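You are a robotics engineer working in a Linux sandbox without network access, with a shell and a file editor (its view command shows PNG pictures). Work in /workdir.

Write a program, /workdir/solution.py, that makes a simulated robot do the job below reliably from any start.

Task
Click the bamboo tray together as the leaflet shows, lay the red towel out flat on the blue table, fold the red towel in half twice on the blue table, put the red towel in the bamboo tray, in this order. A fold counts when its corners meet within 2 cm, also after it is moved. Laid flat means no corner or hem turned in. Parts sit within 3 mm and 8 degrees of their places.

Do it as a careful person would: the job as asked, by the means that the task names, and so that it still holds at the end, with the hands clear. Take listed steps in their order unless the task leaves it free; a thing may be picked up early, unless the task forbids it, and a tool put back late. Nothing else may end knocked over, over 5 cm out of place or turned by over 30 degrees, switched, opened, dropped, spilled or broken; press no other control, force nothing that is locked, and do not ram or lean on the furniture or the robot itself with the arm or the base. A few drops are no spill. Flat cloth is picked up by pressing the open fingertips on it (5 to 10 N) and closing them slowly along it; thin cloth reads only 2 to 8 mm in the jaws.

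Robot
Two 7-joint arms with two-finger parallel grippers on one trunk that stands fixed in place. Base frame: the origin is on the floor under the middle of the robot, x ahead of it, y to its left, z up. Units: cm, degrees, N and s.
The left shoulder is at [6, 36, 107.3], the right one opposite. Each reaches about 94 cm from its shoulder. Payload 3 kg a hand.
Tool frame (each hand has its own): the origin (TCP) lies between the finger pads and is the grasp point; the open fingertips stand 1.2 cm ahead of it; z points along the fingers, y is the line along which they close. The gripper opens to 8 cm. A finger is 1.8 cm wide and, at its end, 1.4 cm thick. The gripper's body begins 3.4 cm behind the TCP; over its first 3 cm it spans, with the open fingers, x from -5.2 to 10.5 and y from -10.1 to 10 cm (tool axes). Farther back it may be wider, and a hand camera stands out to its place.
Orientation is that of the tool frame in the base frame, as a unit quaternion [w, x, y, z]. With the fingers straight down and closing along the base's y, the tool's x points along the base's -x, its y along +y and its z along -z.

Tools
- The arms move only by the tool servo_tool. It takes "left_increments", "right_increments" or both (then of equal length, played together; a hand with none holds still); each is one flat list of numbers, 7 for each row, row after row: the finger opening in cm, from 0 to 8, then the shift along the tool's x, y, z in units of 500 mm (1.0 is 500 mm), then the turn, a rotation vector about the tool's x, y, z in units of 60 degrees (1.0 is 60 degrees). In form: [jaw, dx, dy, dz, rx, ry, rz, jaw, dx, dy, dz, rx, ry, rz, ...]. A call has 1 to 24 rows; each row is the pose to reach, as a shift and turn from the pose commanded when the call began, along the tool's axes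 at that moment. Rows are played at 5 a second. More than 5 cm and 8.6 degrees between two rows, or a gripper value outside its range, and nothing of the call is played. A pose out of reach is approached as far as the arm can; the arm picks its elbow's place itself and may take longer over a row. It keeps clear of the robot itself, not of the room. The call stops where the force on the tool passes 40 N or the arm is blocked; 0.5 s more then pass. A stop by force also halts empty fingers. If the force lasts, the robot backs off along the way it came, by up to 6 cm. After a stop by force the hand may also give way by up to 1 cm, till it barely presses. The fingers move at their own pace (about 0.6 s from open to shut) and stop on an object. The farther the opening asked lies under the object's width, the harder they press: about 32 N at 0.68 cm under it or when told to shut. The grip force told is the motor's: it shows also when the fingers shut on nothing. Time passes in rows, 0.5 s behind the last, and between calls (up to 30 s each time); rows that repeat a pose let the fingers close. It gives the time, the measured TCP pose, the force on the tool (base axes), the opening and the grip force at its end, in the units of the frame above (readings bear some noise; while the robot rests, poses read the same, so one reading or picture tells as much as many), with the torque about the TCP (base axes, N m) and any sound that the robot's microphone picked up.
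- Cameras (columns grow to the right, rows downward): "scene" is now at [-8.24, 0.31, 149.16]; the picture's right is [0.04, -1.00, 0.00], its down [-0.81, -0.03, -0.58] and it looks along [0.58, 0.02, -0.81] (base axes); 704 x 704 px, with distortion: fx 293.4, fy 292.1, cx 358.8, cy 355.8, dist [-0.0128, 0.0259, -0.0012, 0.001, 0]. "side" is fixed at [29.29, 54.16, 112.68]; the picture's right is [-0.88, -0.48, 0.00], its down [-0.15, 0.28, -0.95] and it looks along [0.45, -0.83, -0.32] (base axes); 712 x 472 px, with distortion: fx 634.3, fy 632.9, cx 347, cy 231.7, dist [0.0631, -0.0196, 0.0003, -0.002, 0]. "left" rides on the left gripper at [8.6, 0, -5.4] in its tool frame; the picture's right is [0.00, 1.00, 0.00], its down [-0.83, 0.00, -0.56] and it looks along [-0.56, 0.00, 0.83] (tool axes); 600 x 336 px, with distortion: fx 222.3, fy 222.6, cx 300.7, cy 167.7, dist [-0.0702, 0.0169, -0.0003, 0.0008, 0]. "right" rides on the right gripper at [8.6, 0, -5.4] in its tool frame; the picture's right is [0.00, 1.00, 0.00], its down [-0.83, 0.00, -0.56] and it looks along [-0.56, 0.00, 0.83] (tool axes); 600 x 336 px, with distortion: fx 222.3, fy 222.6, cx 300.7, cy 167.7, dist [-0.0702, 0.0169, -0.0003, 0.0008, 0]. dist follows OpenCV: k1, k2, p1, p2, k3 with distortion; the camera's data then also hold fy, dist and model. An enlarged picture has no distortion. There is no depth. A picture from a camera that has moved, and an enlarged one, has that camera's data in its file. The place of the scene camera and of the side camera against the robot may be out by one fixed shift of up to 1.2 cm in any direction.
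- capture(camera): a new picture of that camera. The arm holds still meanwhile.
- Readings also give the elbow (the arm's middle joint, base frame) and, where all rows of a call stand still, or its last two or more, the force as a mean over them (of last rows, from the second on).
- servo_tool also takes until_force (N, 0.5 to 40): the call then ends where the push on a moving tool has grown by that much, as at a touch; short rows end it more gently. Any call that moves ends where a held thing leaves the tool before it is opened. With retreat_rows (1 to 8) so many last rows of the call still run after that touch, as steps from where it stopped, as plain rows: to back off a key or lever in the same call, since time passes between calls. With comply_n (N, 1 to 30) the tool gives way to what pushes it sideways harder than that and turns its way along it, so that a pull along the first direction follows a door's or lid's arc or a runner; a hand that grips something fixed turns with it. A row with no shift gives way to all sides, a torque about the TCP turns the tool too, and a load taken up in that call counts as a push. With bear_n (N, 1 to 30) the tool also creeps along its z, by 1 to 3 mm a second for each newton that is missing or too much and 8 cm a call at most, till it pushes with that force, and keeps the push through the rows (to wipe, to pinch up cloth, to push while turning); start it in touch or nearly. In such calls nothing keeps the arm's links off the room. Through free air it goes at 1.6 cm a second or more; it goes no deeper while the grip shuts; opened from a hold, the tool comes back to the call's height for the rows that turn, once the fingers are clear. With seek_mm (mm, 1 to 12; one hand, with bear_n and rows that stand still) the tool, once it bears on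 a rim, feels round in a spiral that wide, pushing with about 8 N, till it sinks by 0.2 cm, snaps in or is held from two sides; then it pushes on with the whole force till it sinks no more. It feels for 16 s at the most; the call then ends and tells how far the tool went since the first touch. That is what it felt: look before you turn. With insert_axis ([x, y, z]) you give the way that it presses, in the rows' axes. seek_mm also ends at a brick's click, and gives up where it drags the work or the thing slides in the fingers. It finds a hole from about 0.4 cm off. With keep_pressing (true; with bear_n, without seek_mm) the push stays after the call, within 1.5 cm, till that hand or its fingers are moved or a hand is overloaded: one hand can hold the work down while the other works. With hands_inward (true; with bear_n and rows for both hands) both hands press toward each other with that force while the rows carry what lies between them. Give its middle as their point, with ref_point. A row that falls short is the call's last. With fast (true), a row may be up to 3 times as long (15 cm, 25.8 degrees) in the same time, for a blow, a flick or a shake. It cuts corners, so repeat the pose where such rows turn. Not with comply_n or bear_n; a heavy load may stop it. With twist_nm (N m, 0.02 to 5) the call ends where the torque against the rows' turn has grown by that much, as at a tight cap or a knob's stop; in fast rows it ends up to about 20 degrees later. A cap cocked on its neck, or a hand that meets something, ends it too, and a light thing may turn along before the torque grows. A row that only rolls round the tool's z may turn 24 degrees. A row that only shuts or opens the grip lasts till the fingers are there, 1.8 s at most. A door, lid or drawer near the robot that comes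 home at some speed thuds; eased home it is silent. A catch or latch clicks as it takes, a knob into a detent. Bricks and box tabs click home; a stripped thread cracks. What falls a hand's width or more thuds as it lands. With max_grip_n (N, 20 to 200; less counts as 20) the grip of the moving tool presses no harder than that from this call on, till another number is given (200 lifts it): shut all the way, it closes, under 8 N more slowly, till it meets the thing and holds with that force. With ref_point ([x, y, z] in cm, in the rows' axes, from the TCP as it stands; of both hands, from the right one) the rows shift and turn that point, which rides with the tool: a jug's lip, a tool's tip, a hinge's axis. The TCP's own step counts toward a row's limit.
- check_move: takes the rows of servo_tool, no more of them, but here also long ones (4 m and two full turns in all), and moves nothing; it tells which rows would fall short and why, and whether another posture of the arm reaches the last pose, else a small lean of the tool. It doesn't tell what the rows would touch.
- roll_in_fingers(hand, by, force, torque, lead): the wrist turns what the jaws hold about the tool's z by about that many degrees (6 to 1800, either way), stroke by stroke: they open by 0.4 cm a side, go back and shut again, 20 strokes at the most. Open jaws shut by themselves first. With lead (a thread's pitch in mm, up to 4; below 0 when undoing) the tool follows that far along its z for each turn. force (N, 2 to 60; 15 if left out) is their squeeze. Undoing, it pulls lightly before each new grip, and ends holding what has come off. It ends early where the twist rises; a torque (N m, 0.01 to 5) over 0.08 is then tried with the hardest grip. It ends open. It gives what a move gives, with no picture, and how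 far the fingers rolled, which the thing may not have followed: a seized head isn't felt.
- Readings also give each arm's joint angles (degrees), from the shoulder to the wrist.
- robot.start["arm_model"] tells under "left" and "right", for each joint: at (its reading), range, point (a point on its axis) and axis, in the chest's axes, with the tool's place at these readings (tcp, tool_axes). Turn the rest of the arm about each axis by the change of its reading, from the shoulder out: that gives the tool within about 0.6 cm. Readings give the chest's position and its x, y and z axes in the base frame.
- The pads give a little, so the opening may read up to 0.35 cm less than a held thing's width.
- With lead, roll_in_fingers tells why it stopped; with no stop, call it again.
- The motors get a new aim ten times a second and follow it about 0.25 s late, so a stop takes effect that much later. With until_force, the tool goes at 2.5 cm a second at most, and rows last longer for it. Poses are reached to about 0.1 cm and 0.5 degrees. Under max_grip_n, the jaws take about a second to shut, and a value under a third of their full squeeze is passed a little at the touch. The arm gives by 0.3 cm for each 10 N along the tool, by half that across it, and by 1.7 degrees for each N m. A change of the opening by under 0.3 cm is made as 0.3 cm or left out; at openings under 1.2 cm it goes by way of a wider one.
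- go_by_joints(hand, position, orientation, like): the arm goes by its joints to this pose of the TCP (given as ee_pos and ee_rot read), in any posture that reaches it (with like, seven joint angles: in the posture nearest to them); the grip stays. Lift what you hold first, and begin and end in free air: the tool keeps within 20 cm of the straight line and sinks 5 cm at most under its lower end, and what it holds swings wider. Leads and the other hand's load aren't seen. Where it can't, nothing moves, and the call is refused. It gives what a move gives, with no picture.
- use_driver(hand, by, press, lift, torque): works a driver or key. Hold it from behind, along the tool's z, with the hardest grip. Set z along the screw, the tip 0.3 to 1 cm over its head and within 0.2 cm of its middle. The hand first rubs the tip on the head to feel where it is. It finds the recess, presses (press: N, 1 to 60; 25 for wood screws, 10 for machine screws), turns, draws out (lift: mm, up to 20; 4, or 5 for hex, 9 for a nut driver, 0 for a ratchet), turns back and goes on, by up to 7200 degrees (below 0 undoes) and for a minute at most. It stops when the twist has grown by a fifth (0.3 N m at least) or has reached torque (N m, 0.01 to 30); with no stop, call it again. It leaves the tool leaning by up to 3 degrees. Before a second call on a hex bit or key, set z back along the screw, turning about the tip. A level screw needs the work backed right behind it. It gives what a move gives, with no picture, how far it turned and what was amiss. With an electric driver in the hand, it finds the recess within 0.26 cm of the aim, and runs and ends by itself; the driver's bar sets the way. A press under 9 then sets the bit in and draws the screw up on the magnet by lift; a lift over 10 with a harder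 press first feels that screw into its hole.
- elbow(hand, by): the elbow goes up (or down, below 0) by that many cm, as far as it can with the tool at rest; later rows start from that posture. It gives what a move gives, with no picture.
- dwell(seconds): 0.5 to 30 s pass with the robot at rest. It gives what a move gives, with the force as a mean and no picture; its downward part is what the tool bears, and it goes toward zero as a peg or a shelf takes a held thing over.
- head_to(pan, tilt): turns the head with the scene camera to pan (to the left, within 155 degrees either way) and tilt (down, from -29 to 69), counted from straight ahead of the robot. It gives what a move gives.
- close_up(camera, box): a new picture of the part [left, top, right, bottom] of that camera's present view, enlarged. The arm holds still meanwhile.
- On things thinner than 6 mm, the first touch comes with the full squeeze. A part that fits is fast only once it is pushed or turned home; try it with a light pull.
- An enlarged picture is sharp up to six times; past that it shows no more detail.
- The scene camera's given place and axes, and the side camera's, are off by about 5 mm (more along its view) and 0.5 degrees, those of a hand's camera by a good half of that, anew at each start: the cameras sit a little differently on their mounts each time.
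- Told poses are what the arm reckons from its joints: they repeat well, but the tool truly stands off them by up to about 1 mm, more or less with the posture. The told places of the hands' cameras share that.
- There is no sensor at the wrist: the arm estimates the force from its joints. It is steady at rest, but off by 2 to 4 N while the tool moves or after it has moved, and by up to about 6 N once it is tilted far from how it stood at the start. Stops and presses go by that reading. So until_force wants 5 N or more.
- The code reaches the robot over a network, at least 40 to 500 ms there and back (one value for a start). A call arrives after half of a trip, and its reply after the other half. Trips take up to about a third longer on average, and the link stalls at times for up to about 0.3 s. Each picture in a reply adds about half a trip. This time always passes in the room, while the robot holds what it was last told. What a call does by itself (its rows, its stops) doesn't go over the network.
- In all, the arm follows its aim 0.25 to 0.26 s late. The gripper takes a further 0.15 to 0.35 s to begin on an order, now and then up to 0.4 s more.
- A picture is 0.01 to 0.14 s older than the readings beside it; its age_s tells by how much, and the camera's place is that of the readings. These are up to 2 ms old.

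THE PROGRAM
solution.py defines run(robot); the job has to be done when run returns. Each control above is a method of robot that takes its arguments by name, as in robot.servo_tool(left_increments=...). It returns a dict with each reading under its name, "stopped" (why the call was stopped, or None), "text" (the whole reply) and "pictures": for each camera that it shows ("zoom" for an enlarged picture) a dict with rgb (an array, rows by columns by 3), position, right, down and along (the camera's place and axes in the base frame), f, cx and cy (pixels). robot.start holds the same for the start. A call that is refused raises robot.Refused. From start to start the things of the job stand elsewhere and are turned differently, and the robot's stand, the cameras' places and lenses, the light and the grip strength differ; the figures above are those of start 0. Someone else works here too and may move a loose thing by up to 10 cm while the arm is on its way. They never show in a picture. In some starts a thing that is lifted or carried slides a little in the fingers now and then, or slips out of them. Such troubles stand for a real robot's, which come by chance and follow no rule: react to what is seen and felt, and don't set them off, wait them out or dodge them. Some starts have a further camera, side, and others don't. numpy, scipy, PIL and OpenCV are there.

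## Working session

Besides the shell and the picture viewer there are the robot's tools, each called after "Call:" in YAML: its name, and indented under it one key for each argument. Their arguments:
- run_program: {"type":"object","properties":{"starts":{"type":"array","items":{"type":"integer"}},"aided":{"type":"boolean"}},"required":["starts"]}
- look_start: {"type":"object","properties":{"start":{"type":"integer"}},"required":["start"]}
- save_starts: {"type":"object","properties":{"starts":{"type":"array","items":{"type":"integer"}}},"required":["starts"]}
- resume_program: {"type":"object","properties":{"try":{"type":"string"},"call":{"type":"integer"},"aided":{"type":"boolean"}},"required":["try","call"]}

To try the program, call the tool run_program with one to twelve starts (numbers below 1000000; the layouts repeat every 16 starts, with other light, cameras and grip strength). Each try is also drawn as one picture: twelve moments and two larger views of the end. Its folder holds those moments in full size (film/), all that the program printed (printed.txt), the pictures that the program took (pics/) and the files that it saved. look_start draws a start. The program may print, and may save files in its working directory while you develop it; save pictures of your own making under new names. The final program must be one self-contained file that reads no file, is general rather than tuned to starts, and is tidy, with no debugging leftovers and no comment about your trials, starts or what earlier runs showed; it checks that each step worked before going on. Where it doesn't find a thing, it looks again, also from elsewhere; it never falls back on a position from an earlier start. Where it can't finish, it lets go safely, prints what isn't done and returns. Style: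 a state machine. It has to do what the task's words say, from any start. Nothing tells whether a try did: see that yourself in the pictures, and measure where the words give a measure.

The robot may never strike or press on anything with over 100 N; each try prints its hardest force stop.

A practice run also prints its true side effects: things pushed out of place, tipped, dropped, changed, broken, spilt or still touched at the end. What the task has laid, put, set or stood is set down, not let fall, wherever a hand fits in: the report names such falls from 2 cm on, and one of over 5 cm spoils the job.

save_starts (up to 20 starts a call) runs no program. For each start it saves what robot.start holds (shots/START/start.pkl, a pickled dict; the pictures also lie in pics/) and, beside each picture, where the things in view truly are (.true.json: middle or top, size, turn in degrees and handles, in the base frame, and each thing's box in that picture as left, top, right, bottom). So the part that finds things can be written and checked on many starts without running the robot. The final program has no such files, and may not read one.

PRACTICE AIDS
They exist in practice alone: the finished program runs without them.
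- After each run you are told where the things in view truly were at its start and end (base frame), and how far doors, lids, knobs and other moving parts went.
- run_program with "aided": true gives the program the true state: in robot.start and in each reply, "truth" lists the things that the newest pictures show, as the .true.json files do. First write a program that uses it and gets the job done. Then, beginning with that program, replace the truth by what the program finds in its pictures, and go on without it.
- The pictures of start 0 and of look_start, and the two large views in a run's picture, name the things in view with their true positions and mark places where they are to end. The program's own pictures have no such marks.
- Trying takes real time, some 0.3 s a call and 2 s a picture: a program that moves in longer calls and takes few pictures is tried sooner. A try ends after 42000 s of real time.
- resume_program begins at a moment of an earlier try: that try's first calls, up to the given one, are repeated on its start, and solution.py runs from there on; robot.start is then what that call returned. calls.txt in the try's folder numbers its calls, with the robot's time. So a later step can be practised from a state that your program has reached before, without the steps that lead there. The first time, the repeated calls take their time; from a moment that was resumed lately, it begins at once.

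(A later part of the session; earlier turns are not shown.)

```bash
cd /workdir; cat src/h_assembly.py
```

```text
# ---------------------------------------------------------------- putting the tray together

def top_grip(kind, along=0.0):
    """The tool in the frame of a standing part that it holds from above."""
    return hand_at((along, 0, SHAPES[kind].high[2] - 0.5), 0)


class Assembly(Workplace):
    """The states that click the parts into the tray. The right hand does the work, the left helps."""

    fumbled = None              # where the next part lay when the fingers last failed to take it
    bared = 0                   # how often the towel was drawn off a part
    mirages = ()                # places where a close look or the fingers found no part after all

    @property
    def kind(self):
        """The part of the leaflet's next step."""
        return next(kind for k, (kind, _) in enumerate(SITES) if k not in self.seated)

    def open_table(self, points):
        """Which points lie on the bare table within the right hand's reach."""
        return self.bare(points, 1) & (np.linalg.norm((points - shoulder("right"))[..., :2], axis=-1) < 94)

    def parts_in(self, view, inside):
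        """The loose parts that a view shows on the table, or inside the tray, as (score, kind, pose)."""
        if inside:
            kinds = [self.kind]
            where = spot(self.tray), TOP + FLOOR, lambda points: in_tray(self.tray, points)
        else:
            kinds = sorted((kind for k, (kind, _) in enumerate(SITES) if k not in self.seated), key="block".__eq__)
            where = spot(self.table) + 30 * X, TOP, self.open_table
        found, known = [], self.seated_parts()
        for kind in kinds:
            pose, score = find_part(view, kind, *where, self.tray, known, self.mirages * (kind == self.kind))
            if score > 0.6 and (kind == self.kind or score < 1): log("  seen", view.n, kind, score, *(() if pose is None else (spot(pose), is_lying(pose), versus(view, kind, pose))))  #DEV
            if score > 0.7:
                red = sample(view.colour("towel"), view.project(carry(pose, SHAPES[kind].core))).mean()
                if red > 0.03: log("  red", red)  #DEV
                cut_off = 1 - view.shows(view.project(carry(pose, SHAPES[kind].points))).mean()
                found.append((score * (red < 0.12 + 0.08 * self.bared) - cut_off, kind, pose))
                known = known + [(SHAPES[kind], pose)]
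        return found

    def part_near(self, view, point):
        """The next part's pose and score in a view of the right hand: on the table, in the tray or at its site."""
        kind, tray = self.kind, self.tray
        known = [self.own_hand(), *self.seated_parts(), *((SHAPES[other], at) for other, at in self.loose[1:])]
        found = [find_part(view, kind, point, floor, lambda p: region(p) & (np.linalg.norm(p - point, axis=-1) < 20),
                           tray, known, self.mirages)
                 for floor, region in ((TOP, self.open_table), (TOP + FLOOR, lambda p: in_tray(tray, p, -2)))]
        colour = part_colour(view, kind, point, tray)
        found += [search(view, SHAPES[kind], [tray @ site], cells((-0.4, 0.5), (-0.4, 0.5), 0.2), colour, 0.2, 1, known)
                  for k, (other, site) in enumerate(SITES) if other == kind and k not in self.seated
                  if sample(colour, view.project(carry(tray @ site, SHAPES[kind].core))).mean() > 0.6]
        log("  near", view.n, *((round(s, 2), spot(p), is_lying(p), versus(view, kind, p)) for p, s in found if s > 0.4))  #DEV
        return max(found, key=lambda item: item[1])

    def find_again(self):
        """Look from above for the part that was last under the right hand."""
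        point = spot(self.arms.pose("right")) * [1, 1, 0] + TOP * Z
        self.arms.park(jaw=8.0)
        self.follow_tray()
        self.arms.travel({"right": looking_at(point, 33, 180, 22)})
        pose, score = self.part_near(self.eyes.hand("right"), point)
        if score < 0.6:
            return self.find_parts
        self.loose[0] = self.kind, pose
        return self.pick

    def looks_for_parts(self):
        """Ever wider looks for the parts; each gives what it shows and the score that ends the search."""
        (x, y, _), front, middle = spot(self.tray), self.front, self.table[1, 3]
        yield self.parts_in(self.eyes.scene((front, front + 48), (middle - 36, middle + 26)), False), SURE
        yield self.parts_in(self.eyes.scene((x - 20, x + 20), (y - 20, y + 20)), True), SURE
        for aside in (-36, 36):
            yield self.parts_in(self.eyes.scene((front, front + 60), (middle + aside - 32, middle + aside + 32)), False), 1.1
        for heading in (270, 200) if self.kind != "rail" else ():
            self.arms.travel({"right": looking_at((front + 26, middle - 6, TOP), 38, heading, 0)})
            yield self.parts_in(self.eyes.hand("right"), False), 1.15

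    def find_parts(self):
        """Find the next part; if it shows nowhere, the towel may lie on it."""
        self.arms.park(jaw=8.0)
        self.follow_tray()
        seen, best = [], 0
        for found, enough in self.looks_for_parts():
            seen = sorted(seen + found, key=lambda item: (item[1] != self.kind, -item[0]))
            best = max([score for score, kind, _ in seen if kind == self.kind], default=0)
            if best > enough:
                break
        self.loose = []
        for _, kind, pose in seen:
            if all(np.linalg.norm(middle_of(kind, pose) - middle_of(*other)) > 2.5 for other in self.loose):
                self.loose.append((kind, pose))
        needed = SURE if self.kind == "rail" and self.bared < 2 else 0.8
        return self.draw_tray_near if best > needed else self.draw_towel_aside

    def draw_tray_near(self):
        """Slide the tray toward the robot if its far side is out of easy reach."""
        def effort(tray):
            return max(min(strain("right", tray @ site @ flip @ top_grip(kind)) for flip in (np.eye(4), HALF_TURN))
                       for k, (kind, site) in enumerate(SITES) if k not in self.seated)

        log("  effort", effort(self.tray))  #DEV
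        if effort(self.tray) > 0.05 and not in_tray(self.tray, spot(self.loose[0][1])):
            options = [(3 * effort(tray) + 0.02 * np.linalg.norm(way), tray)
                       for way in cells((-20, 0), (-6, 7), 2.0) for tray in [shift(*way) @ self.tray]
                       if on_table(self.table, carry(tray, TRAY_BODY.corners), 1).all()]
            for cost, tray in sorted(options, key=lambda item: item[0]):
                if cost < 3 * effort(self.tray) and self.way_is_clear(tray):
                    log("  slide", spot(self.tray), spot(tray), effort(tray))  #DEV
                    self.slide_tray(tray)
                    break
        return self.pick

    def plan_grasp(self, pose, lift=0.0):
        """The best way to take the next part: the tool's pose, the opening, the part's pose in the tool, the room."""
        kind, lying, others = self.kind, is_lying(pose), self.obstacles()
        shape, middle, heading = SHAPES[kind], middle_of(kind, pose), bearing(pose[:3, 0])
        openings = [{"rail": 3.6, "board": 7.2, "block": 6.2}[kind]] if lying else [3.6, 2.4]
        height = middle[2] - shape.high[1] + TIP + 0.15 + lift if lying else pose[2, 3] + shape.high[2] - 0.5
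        tilts = (0, 8, -8) if kind == "rail" else (0,) if lying else (0, 8, -8, 16, -16, 24, -24, 32, -32)
        hands, options = {opening: hand_shape(opening) for opening in openings}, []
        for flip, along, lean, tilt, opening in itertools.product(
                (0, 180), (0, 1.2, -1.2, 2.4, -2.4), (0, 10, -10, 20, -20), tilts, openings):
            if lying and (along < 0 or lean < 0):
                continue
            corner = 0.9 * abs(np.sin(np.radians(lean))) + lying * (opening / 2 + 1.4) * abs(np.sin(np.radians(tilt)))
            square = hand_at((*middle[:2], height + corner), heading + flip) @ shift(along, 0, 0)
            tool = square @ turn(X, tilt) @ turn(Y, -lean)
            cost = strain("right", tool) + abs(along) / shape.high[0] + abs(lean) / 50 + abs(tilt) / (30 - 20 * lying)
            cost += abs(winding("right", tool)) / 2000 + (openings[0] - opening) / 2
            options.append((cost, tool, opening, inverse(square @ turn(Y, -lean)) @ pose))
        least, best = np.inf, None
        for cost, tool, opening, held in sorted(options, key=lambda item: item[0]):
            if cost >= least:
                break
            room = min(gap(hands[opening], tool, others), carry(tool, hands[opening].prisms[0].corners)[:, 2].min() - TOP)
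            cost += 2 * max(0, 1.2 - room) + 5 * max(0, 0.3 - room)
            if cost < least:
                least, best = cost, (tool, opening, held, room)
        log("  grasp", least, "room", best[3], best[1], spot(best[0]), slant(best[0]), winding("right", best[0]))  #DEV
        return best

    def pick(self):
        """Look at the next part from close by, take it and lift it."""
        arms, (kind, pose) = self.arms, self.loose[0]
        tool, opening, _, _ = self.plan_grasp(pose)
        aside = tool[:3, 1] * np.sign(tool[:3, 1] @ (shoulder("right") - spot(tool))) * [1, 1, 0]
        arms.travel({"right": shift(*(4.5 * aside + 9 * Z)) @ tool}, jaw=max(opening, 3.6))
        view = self.eyes.hand("right")
        hidden = [self.own_hand()] + [(SHAPES[other], at) for other, at in self.loose[1:]]
        pose, score = search(view, SHAPES[kind], [slid(pose, (0, 0, yaw)) for yaw in range(-12, 13, 3)],
                             cells((-2, 2.1), (-2, 2.1), 0.25), part_colour(view, kind, spot(pose), self.tray), 0.25, 2, hidden)
        log("  close", view.n, score, difference(self.loose[0][1], pose)[[0, 1, 5]], versus(view, kind, pose))  #DEV
        if score < SURE:
            other, merit = self.part_near(view, spot(pose))
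            if merit > max(0.75, score + 0.2):
                self.loose[0] = kind, other
                return self.pick
            if score < 0.55:
                self.mirages += (middle_of(*self.loose[0]),)
                return self.find_parts
        self.loose[0] = kind, pose
        on_it, around = (sample(view.colour("towel"), view.project(points)).mean() for points in
                         (carry(pose, SHAPES[kind].core), middle_of(kind, pose) + cells((-5, 5), (-5, 5), 0.5, -0.6)))
        if self.bared < 2 and (on_it > 0.08 or around > 0.1 and score < 0.8):
            return self.draw_towel_aside
        tool, opening, held, room = self.plan_grasp(pose, 0.35 * (around > 0.03))
        if room < 0.15 or self.fumbled is not None and np.linalg.norm(middle_of(kind, pose) - self.fumbled) < 2:
            return self.shove
        self.fumbled = middle_of(kind, pose)
        above = tool @ shift(0, 0, -5)
        arms.travel({"right": above}, height=above[2, 3] + 4, step=4.5, jaw=opening)
        if not arms.move("right", tool, step=1.5, until_force=10):
            raise Trouble(f"the fingers do not get down round the {kind}")
        arms.grip(["right"], 0)
        across = {"rail": 1.0}.get(kind, SHAPES[kind].high[2]) if is_lying(pose) else 1.3
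        log("  gripped", arms.width("right"), arms.reading["right_finger_force"], arms.force("right"))  #DEV
        width = arms.width("right")
        if abs(width - across) > 0.35:
            arms.grip(["right"], opening)
            if kind == "rail" and width < 0.6 and not is_lying(pose):
                return self.topple
            raise Trouble(f"the {kind} is not squarely in the fingers")
        self.held, self.fumbled = held, None
        arms.move("right", raised(tool, 2.5), raised(shift(*(aside * 1.5)) @ tool, 9), step=3)
        self.check_hold()
        return self.stand_up if is_lying(pose) else self.align

    def shove(self):
        """Press on a part that is hard to take, and slide it to where the fingers have room round it."""
        arms, (kind, pose), others = self.arms, self.loose[0], self.obstacles()
        top, *feet = (np.r_[carry(pose, prism.middle)[:2], carry(pose, prism.corners)[:, 2].max()] for prism in SHAPES[kind].prisms)
        open_hand, shut_hand = hand_shape(6), hand_shape(0)
        inward = toward(bearing(shoulder("right") - top))
        start = max((tips_at(point, bearing(pose[:3, 0]) + quarter, lean * inward) for point in [top] + feet * int(is_lying(pose))
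                     for quarter in range(0, 360, 90) for lean in (0, 12, 24, 36)),
                    key=lambda tool: (min(1, gap(shut_hand, tool, others)) - strain("right", tool)
                                      - np.linalg.norm(slant(tool)) / 100 - np.linalg.norm(tips(tool) - top) / 25))

        def merit(way):
            grasps = [tips_at(top + way - 1.1 * Z, bearing(pose[:3, 0]) + flip) for flip in (0, 180)]
            return (max(min(1.5, gap(open_hand, tool, others)) - strain("right", tool) for tool in grasps)
                    + sum(min(1.5, gap(SHAPES[kind], shift(*(way * share)) @ pose, others)) for share in (0.3, 0.65, 1))
                    - 9 * (not on_table(self.table, top + way, 5)) - np.linalg.norm(way) / 30)

        way = max((far * toward(angle) for far in (4, 7, 11) for angle in range(0, 360, 20)), key=merit)
        self.fumbled = None
        arms.travel({"right": raised(start, 5)}, height=top[2] + 9, step=4.5, jaw=0)
        if not arms.move("right", raised(start, -0.6), step=0.5, until_force=6):
            touch = arms.pose("right")
            arms.play({"right": [(0, shift(*(way * share)) @ touch) for share in np.r_[0, 0, np.linspace(0, 1, 12)]]}, bear_n=6)
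        log("  shoved", top, tips(start), slant(start), gap(shut_hand, start, others), way, tips(arms.pose("right")), arms.force("right"))  #DEV
        arms.rise(["right"], 8)
        return self.find_again

    def topple(self):
        """Take a rail that rests on its back by a foot, and roll it onto its side."""
        arms, pose, others, hand = self.arms, self.loose[0][1], self.obstacles(), hand_shape(7)
        upright, rolled = min(([pose @ hand_at((along, 0, 2.9), heading, lean) for lean in (0, -45)]
                               for along in (-6, 6) for heading in (90, 270)),
                              key=lambda tools: sum(strain("right", tool) + 3 * max(0, 1 - gap(hand, tool, others)) for tool in tools))
        arms.travel({"right": raised(upright, 5)}, height=TOP + 12, step=4.5, jaw=7.0)
        if arms.move("right", upright, step=1.5, until_force=10):
            arms.grip(["right"], 0)
            log("  foot", arms.width("right"))  #DEV
            if arms.width("right") > 1:
                arms.move("right", rolled, until_force=14)
            arms.grip(["right"], 5.0)
        self.fumbled = None
        arms.rise(["right"], 10)
        return self.find_again

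    def check_hold(self):
        if self.arms.width("right") < 0.6:
            raise Trouble(f"the {self.kind} has slipped out of the fingers")

    def stand_up(self):
        """Turn a lying part upright: the left hand takes its end and rolls it, the right takes it anew."""
        arms, kind = self.arms, self.kind
        shape = SHAPES[kind]
        way = np.sign(self.held[0, 0])                       # the part's x along the tool's x, or against it
        level = hand_at((min(self.front + 19, 61), -6, TOP + 17), -75)
        flat = motion(np.r_[0, 0, 0, 0, np.degrees(np.arcsin(way * self.held[2, 0])), 0])
        arms.travel({"right": raised(level @ flat, -7)}, height=TOP + 10, step=4.5)
        arms.move("right", level @ flat, rest=1)
        part = arms.pose("right") @ self.held @ (np.eye(4) if way > 0 else HALF_TURN)
        reach = shape.high[0] - 1.1
        hold = shift(-reach, 0, 2.7 if kind == "rail" else shape.middle[2]) @ turn(Y, 90) @ HALF_TURN
        roll = -90 * np.sign(part[:3, 2] @ np.cross(level[:3, 0], Z))
        lying = part @ shift(*shape.middle) @ turn(X, -4 * np.sign(part[2, 1]) * (kind == "rail")) @ shift(*-shape.middle)
        left = lying @ hold
        ready = turn(left[:3, 2], roll) @ left
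        ready = placed(ready, spot(left) - 12 * left[:3, 2])
        arms.travel({"left": hand_at(spot(ready) + [0, 12, 8], 180)}, jaw=5.8 if kind == "rail" else 4.5)
        if not (arms.move("left", ready, step=9) and arms.move("left", left @ shift(0, 0, -5), step=9, rest=1)
                and arms.move("left", left, step=2.5, rest=1, until_force=14)):
            raise Trouble("the left hand does not reach the part")
        arms.grip(["left"], 0)
        log("  left holds", arms.width("left"), arms.force("left"), arms.force("right"))  #DEV
        if abs(arms.width("left") - 1.3) > 0.35:
            raise Trouble(f"the left hand has missed the {kind}")
        arms.grip(["right"], 8.0)
        self.held = None
        upright = placed(ready, spot(left))
        right = upright @ inverse(hold) @ top_grip(kind, max(0, 4.5 - reach))
        arms.move("right", raised(right, 4))
        arms.move("left", upright, step=9, rest=1)
        arms.move("right", right, jaw=4.0, step=1.5, rest=1)
        arms.grip(["right"], 0)
        log("  right holds", arms.width("right"), arms.force("left"), arms.force("right"))  #DEV
        if abs(arms.width("right") - 1.3) > 0.35:
            raise Trouble(f"the right hand has missed the {kind}")
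        self.held = inverse(arms.pose("right")) @ arms.pose("left") @ inverse(hold)
        arms.grip(["left"], 4.5)
        arms.move("left", upright @ shift(0, 0, -10), hand_at(spot(ready) + [0, 12, 8], 180), step=9)
        return self.align

    def held_in(self, view):
        """The held part's pose in the tool as the hand's camera shows it; it may have slid in the fingers."""
        tool, hidden, fits = self.arms.pose("right"), [self.own_hand()], []
        for along, pitch in itertools.product((0, 0.3, -0.3, 0.9, -0.9), (0, 8, -8)):
            def held(n):
                return motion([along + n[0], n[1], n[2], 0, pitch + n[3], 0]) @ self.held

            numbers, (share,) = fit(lambda n: [(view, view.camera, SHAPES[self.kind], tool @ held(n), hidden)],
                                    np.array([0.5, 0.1, 0.4, 3] if pitch else [0.5, 0.1, 0.1, 0.25]), (14, 6, 3, 2))
            fits.append((share - 0.02 * abs(along) - 0.12 * bool(pitch), held(numbers)))
        share, held = max(fits, key=lambda item: item[0])
        log("  held", view.n, share, difference(np.eye(4), held @ inverse(self.held))[[0, 1, 2, 4]], "before", versus(view, self.kind, tool @ self.held), "after", versus(view, self.kind, tool @ held))  #DEV
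        pickle.dump((view.n, self.kind, self.held, self.tray), open("held.pkl", "ab"))  #DEV
        if share < 0.4:
            raise Trouble(f"the {self.kind} sits askew in the fingers")
        return held

    def align(self):
        """Carry the held part to its place, and see from high and from low how the tray and the part stand."""
        arms, kind = self.arms, self.kind

        def cost(item):
            tool = self.tray @ item[1] @ inverse(self.held)
            crowded = max(0, 1 - gap(hand_shape(2), tool, self.surroundings(self.loose[1:])))
            unwinding = abs(winding("right", tool) - winding("right", arms.pose("right")))
            return strain("right", tool) + 3 * crowded + unwinding / 900

        def look(aside, height):
            inward = unit((spot(self.tray) - spot(self.tray @ site)) * [1, 1, 0])
            goal = placed(self.tray @ site, spot(self.tray @ site) * [1, 1, 0] + aside * inward + (TOP + RIM + height) * Z)
            arms.travel({"right": goal @ inverse(self.held)}, height=TOP + 13, step=4.5)
            self.check_hold()
            return self.eyes.hand("right")

        def hidden():
            return [self.own_hand(), (SHAPES[kind], arms.pose("right") @ self.held), *self.seated_parts()]

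        self.site = min(((k, site @ flip) for k, (other, site) in enumerate(SITES) for flip in (np.eye(4), HALF_TURN)
                         if other == kind and k not in self.seated), key=cost)
        site = self.site[1]
        self.tray = self.tray_in(look(10, 12), hidden())
        view = look(4, 3.5)
        self.held = self.held_in(view)
        numbers, (share,) = fit(lambda n: [(view, view.camera, TRAY_WITH_PINS, slid(self.tray, n), hidden())],
                                np.array([0.2, 0.2, 0.5]), (6, 4, 2.5, 2))
        self.tray = slid(self.tray, numbers)
        log("  low", share, numbers, versus(view, "tray", self.tray))  #DEV
        return self.insert if share > 0.4 else self.align

    def enter_slot(self, site):
        """Dip one corner into the slot, bring it up against its side and its end, and swing the rest in after it."""
        arms, length, grip = self.arms, SHAPES[self.kind].high[0], inverse(self.held)
        end = np.sign(grip[0, 3] + 0.5 * grip[0, 0])
        side = np.sign(site[:3, 1] @ (shoulder("right") - spot(site)))

        def dipped(depth, back, aside, roll, rise=0.8):
            """The tool's pose with the leading corner that deep and that far from its place."""
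            corner = np.array([end * length, side * 0.6, 0])
            return (site @ shift(*(corner + [-end * back, -side * aside, RIM - FLOOR - depth]))
                    @ turn(Y, end * np.degrees(rise / length)) @ turn(X, -side * roll) @ shift(*-corner) @ grip)

        arms.move("right", dipped(-1.5, 0.7, 0.3, 10), dipped(-0.4, 0.7, 0.3, 10), step=2, rest=2)
        arms.move("right", dipped(0.27, 0.7, 0.3, 10), dipped(0.3, 0.7, 0.3, 10), dipped(0.42, 0.7, -0.2, 10),
                  *(dipped(0.7 - roll / 40, 0.7, -0.15, roll) for roll in (8, 6, 4, 2, 0)),
                  dipped(0.7, -0.2, -0.05, 0), step=0.17)
        log("  slid", difference(dipped(0.7, -0.2, -0.05, 0), arms.pose("right")), arms.force("right"))  #DEV
        arms.move("right", *(dipped(0.7, max(-0.5, 0.6 * rise - 0.68), -0.05, 0, rise) for rise in np.linspace(0.7, 0, 8)),
                  dipped(1.6, -0.45, -0.05, 0, 0), step=0.2, until_force=12)
        log("  swung", difference(dipped(1.6, -0.1, -0.05, 0, 0), arms.pose("right")), arms.force("right"))  #DEV
        arms.play({"right": [(0, arms.pose("right"))] * 5}, bear_n=12)

    def enter_pins(self, site):
        """Lower the rail's feet onto the pins, feeling round if they land on top, and press till it clicks."""
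        arms, home, clicks = self.arms, site @ inverse(self.held), self.arms.clicks
        arms.move("right", raised(home, 2.5), raised(home, 1.5), step=2, rest=2)
        arms.move("right", raised(home, 0.55), step=0.2, until_force=5)
        log("  eased", difference(home, arms.pose("right")), arms.force("right"))  #DEV
        if arms.pose("right")[2, 3] > home[2, 3] + 0.68:
            arms.play({"right": [(0, arms.pose("right"))] * 3}, bear_n=10, seek_mm=3, insert_axis=(-home[2, :3]).tolist())
            log("  sought", difference(home, arms.pose("right")), arms.force("right"), extra(arms.reading))  #DEV
        for force in (12, 22, 30):
            if arms.clicks == clicks and arms.pose("right")[2, 3] < home[2, 3] + 0.75:
                arms.play({"right": [(0, arms.pose("right"))] * 6}, bear_n=force)
                log("  pressed", force, difference(home, arms.pose("right")), arms.force("right"))  #DEV
        if arms.clicks == clicks and arms.pose("right")[2, 3] < home[2, 3] + 0.4:
            arms.move("right", raised(arms.pose("right"), -1.6), step=0.08)
            log("  forced", difference(home, arms.pose("right")), arms.force("right"))  #DEV
        if arms.clicks == clicks:
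            raise Trouble("the rail has not clicked home")

    def insert(self):
        """Put the held part in, check that it is home and let go of it."""
        arms, kind = self.arms, self.kind
        index, site = self.site[0], self.tray @ self.site[1]
        if kind == "rail":
            self.enter_pins(site)
        else:
            self.enter_slot(site)
            log("  home", difference(site @ inverse(self.held), arms.pose("right")), arms.force("right"))  #DEV
            if abs(difference(site, arms.pose("right") @ self.held)[2]) > 0.35:
                raise Trouble(f"the {kind} has not gone down into its slot")
        arms.grip(["right"], 4.0)
        self.held = None
        self.seated.append(index)
        self.loose = []
        arms.rise(["right"], 8)
        view = self.eyes.hand("right")  #DEV
        pickle.dump((view.n, kind, site, self.tray), open("seat.pkl", "ab"))  #DEV
        log("  seated", view.n, versus(view, kind, site), versus(view, "tray", self.tray))  #DEV
        return self.carry_on

    def put_part_down(self):
        """Set a part that a hand still holds down in the tray, or under the left hand on the table."""
        arms = self.arms
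        holding = [hand for hand in HANDS if arms.jaw[hand] == 0 and arms.width(hand) > 0.6]
        if "right" in holding and self.held is not None:
            if arms.pose("left")[2, 2] > -0.5:
                arms.grip(["left"], 5.0)
                arms.move("left", arms.pose("left") @ shift(0, 0, -12))
            arms.move("right", raised(arms.pose("right"), 4), step=1)
            if arms.width("right") > 0.6 and arms.reading["stopped"] is None:
                heading = wrap(bearing(self.tray[:3, 0]), 200, 180)
                arms.travel({"right": hand_at(spot(self.tray) + 9 * Z, heading)}, height=TOP + 14, step=4.5)
            holding = ["right"]
        for hand in holding[::-1]:
            arms.move(hand, placed(arms.pose(hand), [*spot(arms.pose(hand))[:2], TOP + 1.5]), step=0.5, until_force=6)
            arms.grip([hand], min(8.0, arms.width(hand) + 2.5))
            arms.move(hand, arms.pose(hand) @ shift(0, 0, -6), step=2)
        self.held = None
```

```bash
cd /workdir; cat /tmp/bash_jobs.1000/b49f679ab1bf/stdout | head -120; cat dev/up2.py; cat src/d_find.py
```

```text
../src/d_find.py:44:def resting(kind, roll, yaw, floor):
../src/d_find.py:103:        poses = [resting(kind, roll, yaw, floor) for yaw in range(0, 360 if roll % 180 else 180, 5)]
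405
044_start388 11 seen  1.41 err [-0.11  0.24 -0.05] yaw -1.0 tilt 180/180.0 
044_start388 12 close  1.03 err [-0.11  0.14 -0.05] yaw -0.6 tilt 180/180.0 
044_start389 13 seen  0.41 err [ 4.54  4.62 -0.95] yaw 64.8 tilt 94/180.0 WRONG
044_start389 18 close  1.05 err [ 0.06 -0.06 -0.05] yaw 0.0 tilt 180/180.0 
044_start389 19 close  1.06 err [ 0.07 -0.08 -0.05] yaw 0.0 tilt 180/180.0 
044_start394 11 seen  1.27 err [ 0.01 -0.11 -0.05] yaw 0.2 tilt 180/180.0 
044_start394 12 close  1.04 err [ 0.2  -0.13 -0.05] yaw 0.1 tilt 180/180.0 
044_start394 20 near  1.34 err [-0.19  0.11 -0.05] yaw 0.7 tilt 180/180.0 
044_start394 21 close  1.06 err [-0.16  0.02 -0.05] yaw 0.1 tilt 180/180.0 
044_start397 11 seen  1.24 err [ 0.07 -0.1  -0.05] yaw -0.1 tilt 180/180.0 
044_start397 12 close  1.09 err [-0.09  0.03 -0.05] yaw -0.5 tilt 180/180.0 
045_start389 11 seen  0.53 err [ 0.65 -1.68 -0.95] yaw -5.9 tilt 94/180.0 WRONG
045_start389 13 seen  0.42 err [ 4.7   4.61 -0.95] yaw 62.9 tilt 94/180.0 WRONG
045_start389 18 close  1.20 err [ 0.2  -0.01 -0.05] yaw -0.7 tilt 180/180.0 
045_start389 20 near  1.25 err [ 0.39  0.05 -0.05] yaw -0.7 tilt 180/180.0 
045_start389 21 close  1.07 err [ 0.11  0.04 -0.05] yaw -0.7 tilt 180/180.0 
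045_start394 11 seen  1.27 err [-0.03 -0.08 -0.05] yaw -0.5 tilt 180/180.0 
045_start394 12 close  1.03 err [ 0.2  -0.12 -0.05] yaw -0.4 tilt 180/180.0 
046_start400 22 seen  0.78 err [3.35 1.27 0.95] yaw 21.8 tilt 94/0.0 WRONG
046_start400 28 seen  0.82 err [3.3  1.27 0.95] yaw 21.7 tilt 94/0.0 WRONG
046_start400 31 seen  0.76 err [ 4.86 -6.25  0.95] yaw -67.8 tilt 94/0.0 WRONG
046_start400 3 none true 94
046_start401 3 none true 0
046_start403 3 none true 94
046_start404 3 none true 94
046_start405 3 none true 94
046_start407 3 none true 94
046_start408 3 none true 94
046_start411 3 none true 94
046_start412 20 seen  0.63 err [ 7.97  3.74 -0.95] yaw 36.9 tilt 94/180.0 WRONG
046_start412 29 none true 94
046_start412 3 none true 94
046_start413 3 none true 94
046_start414 3 none true 94
046_start415 3 none true 94
048_start418 3 none true 94
048_start419 3 none true 94
048_start420 3 none true 94
048_start421 3 none true 94
048_start422 3 none true 94
048_start423 3 none true 94
048_start425 55 seen  1.22 err [ 0.05  0.06 -0.05] yaw -0.1 tilt 180/180.0 
048_start425 58 near  1.23 err [ 0.06  0.15 -0.05] yaw 0.1 tilt 180/180.0 
048_start425 61 near  1.27 err [ 0.6   0.03 -0.05] yaw 0.3 tilt 180/180.0 
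048_start425 62 close  0.44 err [-1.73 -5.11  0.05] yaw 57.7 tilt 180/0.0 WRONG
048_start425 71 seen  1.21 err [ 0.07  0.07 -0.05] yaw -0.0 tilt 180/180.0 
048_start425 73 seen  1.23 err [ 0.06  0.07 -0.05] yaw -0.2 tilt 180/180.0 
048_start425 77 seen  1.21 err [ 0.05  0.07 -0.05] yaw -0.1 tilt 180/180.0 
048_start425 79 seen  1.23 err [ 0.04  0.07 -0.05] yaw -0.2 tilt 180/180.0 
048_start425 83 seen  1.22 err [ 0.06  0.07 -0.05] yaw -0.1 tilt 180/180.0 
048_start425 85 seen  1.23 err [ 0.06  0.07 -0.05] yaw -0.1 tilt 180/180.0 
048_start425 3 none true 0
048_start425 87 close  1.29 err [ 0.09  0.04 -0.05] yaw 0.1 tilt 180/180.0 
048_start426 3 none true 94
048_start426 44 near in 1.13 err [-0.03 -0.73  1.34] yaw -0.3 tilt 0/94.0 WRONG
048_start427 65 near in 1.00 err [-0.08  0.28 -0.05] yaw -0.3 tilt 180/180.0 
048_start427 66 close in 0.99 err [ 0.01  0.04 -0.05] yaw 0.2 tilt 180/180.0 
048_start427 68 near in 1.02 err [-0.11  0.2  -0.05] yaw -0.6 tilt 180/180.0 
048_start427 69 close in 0.99 err [ 0.01  0.05 -0.05] yaw 0.1 tilt 180/180.0 
048_start427 81 near in 0.67 err [-0.03  0.36 -0.05] yaw -3.1 tilt 180/180.0 
048_start427 82 close in 0.94 err [ 0.02  0.05 -0.05] yaw 0.1 tilt 180/180.0 
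048_start427 84 near in 0.29 err [ 7.44 -0.99 -2.37] yaw -1.7 tilt 180/94.0 WRONG
048_start429 3 none true 94
048_start429 49 near in 0.93 err [-0.08 -0.75  1.09] yaw -0.1 tilt 0/94.0 WRONG
040_start384 44 seen  1.30 err [ 2.17 -1.46 -0.95] yaw 21.3 tilt 94/180.0 WRONG
040_start384 3 none true 94
040_start384 50 seen  1.28 err [ 2.18 -1.46 -0.95] yaw 21.2 tilt 94/180.0 WRONG
040_start384 53 near  0.95 err [ 1.3   0.1  -0.75] yaw 0.5 tilt 174/0.0 WRONG
040_start384 54 close  0.54 err [ 2.63 -0.32  0.75] yaw 4.3 tilt 174/180.0 
040_start384 57 seen  0.88 err [-0.9  -0.09  0.65] yaw -0.2 tilt 176/180.0 
040_start384 60 seen  0.94 err [ 0.45  0.29 -0.65] yaw -1.2 tilt 176/0.0 WRONG
040_start384 66 seen  1.00 err [ 1.78  0.28 -0.65] yaw -1.5 tilt 176/0.0 WRONG
040_start384 72 seen  1.00 err [ 1.8   0.28 -0.65] yaw -1.6 tilt 176/0.0 WRONG
040_start384 78 seen  0.96 err [ 1.68  0.32 -0.65] yaw -0.8 tilt 176/0.0 WRONG
040_start384 84 seen  1.03 err [ 1.69  0.27 -0.65] yaw -1.4 tilt 176/0.0 WRONG
040_start384 90 seen  0.98 err [ 1.61  0.28 -0.65] yaw -1.5 tilt 176/0.0 WRONG
040_start384 96 seen  0.98 err [ 1.77  0.28 -0.65] yaw -1.5 tilt 176/0.0 WRONG
040_start384 102 seen  1.02 err [ 1.56  0.29 -0.65] yaw -1.1 tilt 176/0.0 WRONG
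040_start384 108 seen  0.98 err [ 1.8   0.29 -0.65] yaw -1.3 tilt 176/0.0 WRONG
040_start384 114 seen  0.99 err [ 1.78  0.27 -0.65] yaw -1.5 tilt 176/0.0 WRONG
040_start385 3 none true 0
040_start386 2 near  0.82 err [-0.27  1.24  0.95] yaw 0.6 tilt 94/0.0 WRONG
040_start386 3 none true 94
040_start387 22 none true 94
040_start387 28 none true 94
040_start387 30 none true 94
040_start387 31 seen  0.79 err [ 6.98 -3.43  0.95] yaw 5.8 tilt 94/0.0 WRONG
040_start387 3 none true 94
040_start387 32 none true 94
040_start387 34 none true 94
040_start387 36 none true 94
040_start387 37 seen  0.87 err [ 5.46 -3.37  0.95] yaw 5.3 tilt 94/0.0 WRONG
040_start388 3 none true 94
040_start390 3 none true 94
040_start392 3 none true 94
040_start393 3 none true 0
040_start394 3 none true 94
040_start397 3 none true 94
040_start398 3 none true 94
040_start399 3 none true 94
from lib import *
import re,multiprocessing as mp
def truepose(t,kind='tray'): return shift(t['centre'][0],t['centre'][1],TOP)@turn(Z,t['yaw']+90)
def one(run):
    out=[]; R=records(run); L=open(run+'/log.txt').read().split('\n'); rail='044' in run or '045' in run; tray=None
    for l in L:
        m=re.search(r'== \w+ (\d)',l)
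        if m: rail=int(m[1])>=2
        m=re.search(r'(near|close|seen) (\d+)',l)
        if not (m and rail): continue
        n=int(m[2]); 
        if n not in R or any(o.startswith('%s %d '%(run[-12:],n)) for o in out): continue
        r=R[n]; v=view_of(r)
        for k in range(n,0,-1):
            ts=[t for t in R[k]['truth'] if t['name']=='bamboo tray' and 'centre' in t] if k in R else []
            if ts: tray=truepose(ts[0]); break
        rails=[t for t in v.truth if t['name']=='black side rail' and 'centre' in t and t['centre'][2]<77.5]
        if not rails: continue
        known=[(Shape(fingers(r['width']['right']),pitch=2),r['pose']['right'])] if r['camera']=='right' else []
        known+=[(SHAPES['rail'],tray@SITES[k][1]) for k in (2,3) if any(np.linalg.norm(np.array(t['centre'])-carry(tray@SITES[k][1],np.array([0,0,1.75])))<1.5 for t in v.truth if t['name']=='black side rail' and 'centre' in t)]
        p0=spot(r['pose']['right']) if r['camera']=='right' else np.array([60,0,0]); t=min(rails,key=lambda t:np.linalg.norm((t['centre']-p0)[:2])); p=np.array([*t['centre'][:2],TOP])
        inside=in_tray(tray,p)
        pose,s=find_part(v,'rail',p,TOP+FLOOR*inside,lambda q:np.linalg.norm(q-p,axis=-1)<10,tray,known,())
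        if pose is None: out.append('%s %d none true %s'%(run[-12:],n,t['tilt'])); continue
        tilt=np.degrees(np.arccos(np.clip(pose[2,2],-1,1)))
        out.append('%s %d %s %s %.2f %s %s'%(run[-12:],n,m[1],'in' if inside else '',s,versus(v,'rail',pose),'WRONG' if abs(tilt-t['tilt'])>30 else ''))
    return out
if __name__=='__main__':
    with mp.Pool(8) as P:
        O=sum(P.map(one,sum((sorted(glob.glob('/workdir/runs/%s_*'%a)) for a in sys.argv[1:]),[])),[])
    print(len(O)); print('\n'.join(o for o in O if 'WRONG' in o or '180' in o.split('tilt')[-1] or 'none' in o))


# ---------------------------------------------------------------- finding things

def cells(x, y, step, height=0.0):
    return grid(np.arange(*x, step), np.arange(*y, step), [height])


def on_table(table, points, margin=0.0):
    local = carry(inverse(table), points)
    return (np.abs(local[..., 0] - TABLE_SIZE[0] / 2) < TABLE_SIZE[0] / 2 - margin) & (
        np.abs(local[..., 1]) < TABLE_SIZE[1] / 2 - margin)


def patches(view, wanted, height, step, join=1):
    """Connected patches of a mask on the level plane at a height, as points, largest first."""
    xs, ys = np.arange(15, 120, step), np.arange(-90, 90, step)
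    points = grid(xs, ys, [height]).reshape(len(xs), len(ys), 3)
    mask = wanted(points, view.project(points)).astype(np.uint8)
    count, labels = cv2.connectedComponents(cv2.morphologyEx(mask, cv2.MORPH_CLOSE, disc(join)))
    return sorted((points[labels == k] for k in range(1, count)), key=len, reverse=True)


def find_table(view):
    """The table's pose: its origin is the middle of its front edge."""
    return search(view, TABLE, [shift(0, 0, TOP)], cells((20, 60), (-35, 35), 0.7), view.colour("table"), 0.7)


def find_leaflet(view, table):
    poses = [table @ turn(Z, yaw) for yaw in np.arange(-24, 25, 3.0)]
    return search(view, LEAFLET, poses, cells((28, 62), (-42, 42), 1.0), view.colour("paper"), 1.0)


def find_tray(view, table):
    colour = view.colour("tray")
    found = patches(view, lambda p, uv: (sample(colour, uv) > 0.5) & on_table(table, p, 2.5), TOP + RIM / 2, 0.5)
    if not found:
        return None, 0.0
    (x, y), _, yaw = cv2.minAreaRect(found[0][:, :2].astype(np.float32))
    poses = [shift(x, y, TOP) @ turn(Z, yaw + quarter + extra) for quarter in range(0, 360, 90) for extra in (-3, 0, 3)]
    return search(view, TRAY, poses, cells((-4, 4.1), (-4, 4.1), 0.5), colour, 0.5, count=2)


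def resting(kind, roll, yaw, floor):
    """The pose of a part whose middle is over the base origin: standing, or rolled onto its side or its back."""
    shape = SHAPES[kind]
    height = {0: shape.middle[2], 180: shape.high[2] - shape.middle[2]}.get(roll, shape.high[1])
    return shift(0, 0, floor + height) @ turn(Z, yaw) @ turn(X, roll) @ shift(*-shape.middle)


def middle_of(kind, pose):
    return carry(pose, SHAPES[kind].middle)


def is_lying(pose):
    return pose[2, 2] < 0.7


def covered(view, things, margin):
    """A mask of the pixels that known things (shape, pose) take up, with a margin in pixels."""
    mask = np.zeros(view.light.shape, np.uint8)
    for shape, pose in things:
        for prism in shape.prisms:
            corners = view.project(carry(pose, prism.corners))
            cv2.fillConvexPoly(mask, cv2.convexHull(np.rint(np.clip(corners, -9999, 9999)).astype(np.int32)), 1)
    return cv2.dilate(mask, disc(margin)) > 0


def towel_mask(view, scale):
    """The red of the towel and the cream lines in it, but not dark things that lie on it."""
    red = cv2.morphologyEx((view.colour("towel") > 0.5).astype(np.uint8), cv2.MORPH_OPEN, disc(1))
    around = blur(view.light * red, 2 * scale) / (blur(red.astype(np.float32), 2 * scale) + 1e-6)
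    lines = (view.light > around + 0.1) | (view.colour("towel") > 0.2)
    return (cv2.morphologyEx(red, cv2.MORPH_CLOSE, disc(1.2 * scale)) > 0) & lines


def in_tray(tray, points, margin=0.0):
    local = carry(inverse(tray), points)
    return (np.abs(local[..., 0]) < 14.4 - margin) & (np.abs(local[..., 1]) < 11 - margin)


def part_colour(view, kind, point, tray):
    """Where a view has the colour of a part; in front of the tray, the part has to stand out from bamboo."""
    differs = ramp(view.red - 0.3 * view.yellow, 0.22, 0.27) if kind == "board" else ramp(view.yellow, 0.36, 0.26)
    return np.where(covered(view, [(TRAY, tray)], 0), differs, view.colour(kind, view.scale(point)))


def find_part(view, kind, middle, floor, region, tray, others, mirages):
    """The likeliest pose of a kind of part in a region of a floor, and its score.

    others are known things; mirages are places where the part seemed to be, but was not.
    """
    scale = view.scale(middle)
    unexplained = ~covered(view, others + [(TRAY, tray)] * int(floor == TOP), 3)
    free = unexplained & ~towel_mask(view, scale)
    colour = part_colour(view, kind, middle, tray) * free
    edges = blur(np.abs(view.grain(1)) * free, 0.6 * scale)
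    hint = (blur(colour, 1) > 0.5) & (edges > 0.06)
    if kind == "block":
        hint |= (edges > 0.15) & free & (view.colour("table") > 0.5)
    found = [(None, 0.0)]
    for roll in (0, 94, 180) if kind == "rail" else (0, 90):
        poses = [resting(kind, roll, yaw, floor) for yaw in range(0, 360 if roll % 180 else 180, 5)]
        for patch in patches(view, lambda points, uv: sample(hint, uv) & region(points),
                             middle_of(kind, poses[0])[2], 0.45, 3)[:5]:
            if len(patch) > 15:
                pose, score = search(view, SHAPES[kind], poses, patch * [1, 1, 0], colour, 0.45, 3, (), unexplained)
                doubt = 0.25 * sum(np.linalg.norm(middle_of(kind, pose) - point) < 4 for point in mirages)
                found.append((pose, score - doubt - 0.05 * (roll == 180)))
    return max(found, key=lambda item: item[1])


def widest_four(hull):
    """The four points of a convex ring that span the largest area: near left, near right, far right, far left."""
    lever = np.cross(hull[None, :, None] - hull[:, None, None], hull[None, None] - hull[:, None, None])[..., 2]
    a, c = np.unravel_index(np.ptp(lever, axis=2).argmax(), lever.shape[:2])
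    four = hull[[a, lever[a, c].argmin(), c, lever[a, c].argmax()]]
    return max((np.roll(four, k, 0) for k in range(4)),
               key=lambda ring: sum(corner @ toward(135 + 90 * k) for k, corner in enumerate(ring)))


class Outline:
    """The towel as it shows from above: its area, its four outermost corners in turn and how it fills them."""

    def __init__(self, view, place, height=TOP, step=0.25):
        xs, ys = np.arange(place.front - 12, place.front + 72, step), np.arange(-85, 85, step)
        points = grid(xs, ys, [height]).reshape(len(xs), len(ys), 3)
        uv = view.project(points).astype(np.float32)
        red, blue = (cv2.remap(view.colour(name).astype(np.float32), uv, None, cv2.INTER_LINEAR) > 0.5
                     for name in ("towel", "table"))
        red = cv2.morphologyEx(red.astype(np.uint8), cv2.MORPH_OPEN, disc(1))
        hem = (cv2.dilate(red, disc(1.3 / step)) > 0) & ~blue & place.bare(points, 0.4)
        mask = cv2.morphologyEx(red | hem, cv2.MORPH_CLOSE, disc(0.8 / step))
        rims, _ = cv2.findContours(mask, cv2.RETR_EXTERNAL, cv2.CHAIN_APPROX_NONE)
        rim = max(rims, key=cv2.contourArea, default=None)
        if rim is None or cv2.contourArea(rim) * step ** 2 < 60:
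            raise Trouble("the towel is not in sight")
        self.cloth = points[cv2.drawContours(0 * mask, [rim], 0, 1, -1) > 0]
        self.rim = points[rim[:, 0, 1], rim[:, 0, 0]]
        self.area = len(self.cloth) * step ** 2
        self.corners = widest_four(self.rim[cv2.convexHull(rim, returnPoints=False)[:, 0]])
        self.sides = np.linalg.norm(np.roll(self.corners, -1, 0) - self.corners, axis=1)
        self.first = int(self.sides[1::2].sum() > self.sides[::2].sum())        # the first long side
        within = np.linalg.norm(self.cloth - self.corners[:, None], axis=2) < 7
        self.flaws = np.abs(within.sum(1) * step ** 2 - 43)
        self.dent = -Prism(self.corners - Z * 50, Z * 100).distance(self.rim).min()
        redness = blur(red.astype(np.float32), 0.4 / step)[rim[:, 0, 1], rim[:, 0, 0]]
        self.white_side = np.sign(np.cov(redness, self.rim[:, 0])[0, 1])        # 1: the white hem is in front; -1: behind

    def square_corner(self, k):
        """A corner of an outline that lies square to the table, from the two edges that meet in it."""
        near = self.rim[np.linalg.norm(self.rim - self.corners[k], axis=1) < 6]
        outward = toward(135 + 90 * k).round() + Z
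        return np.sort(near * outward, 0)[-len(near) // 3:].mean(0) * outward
```

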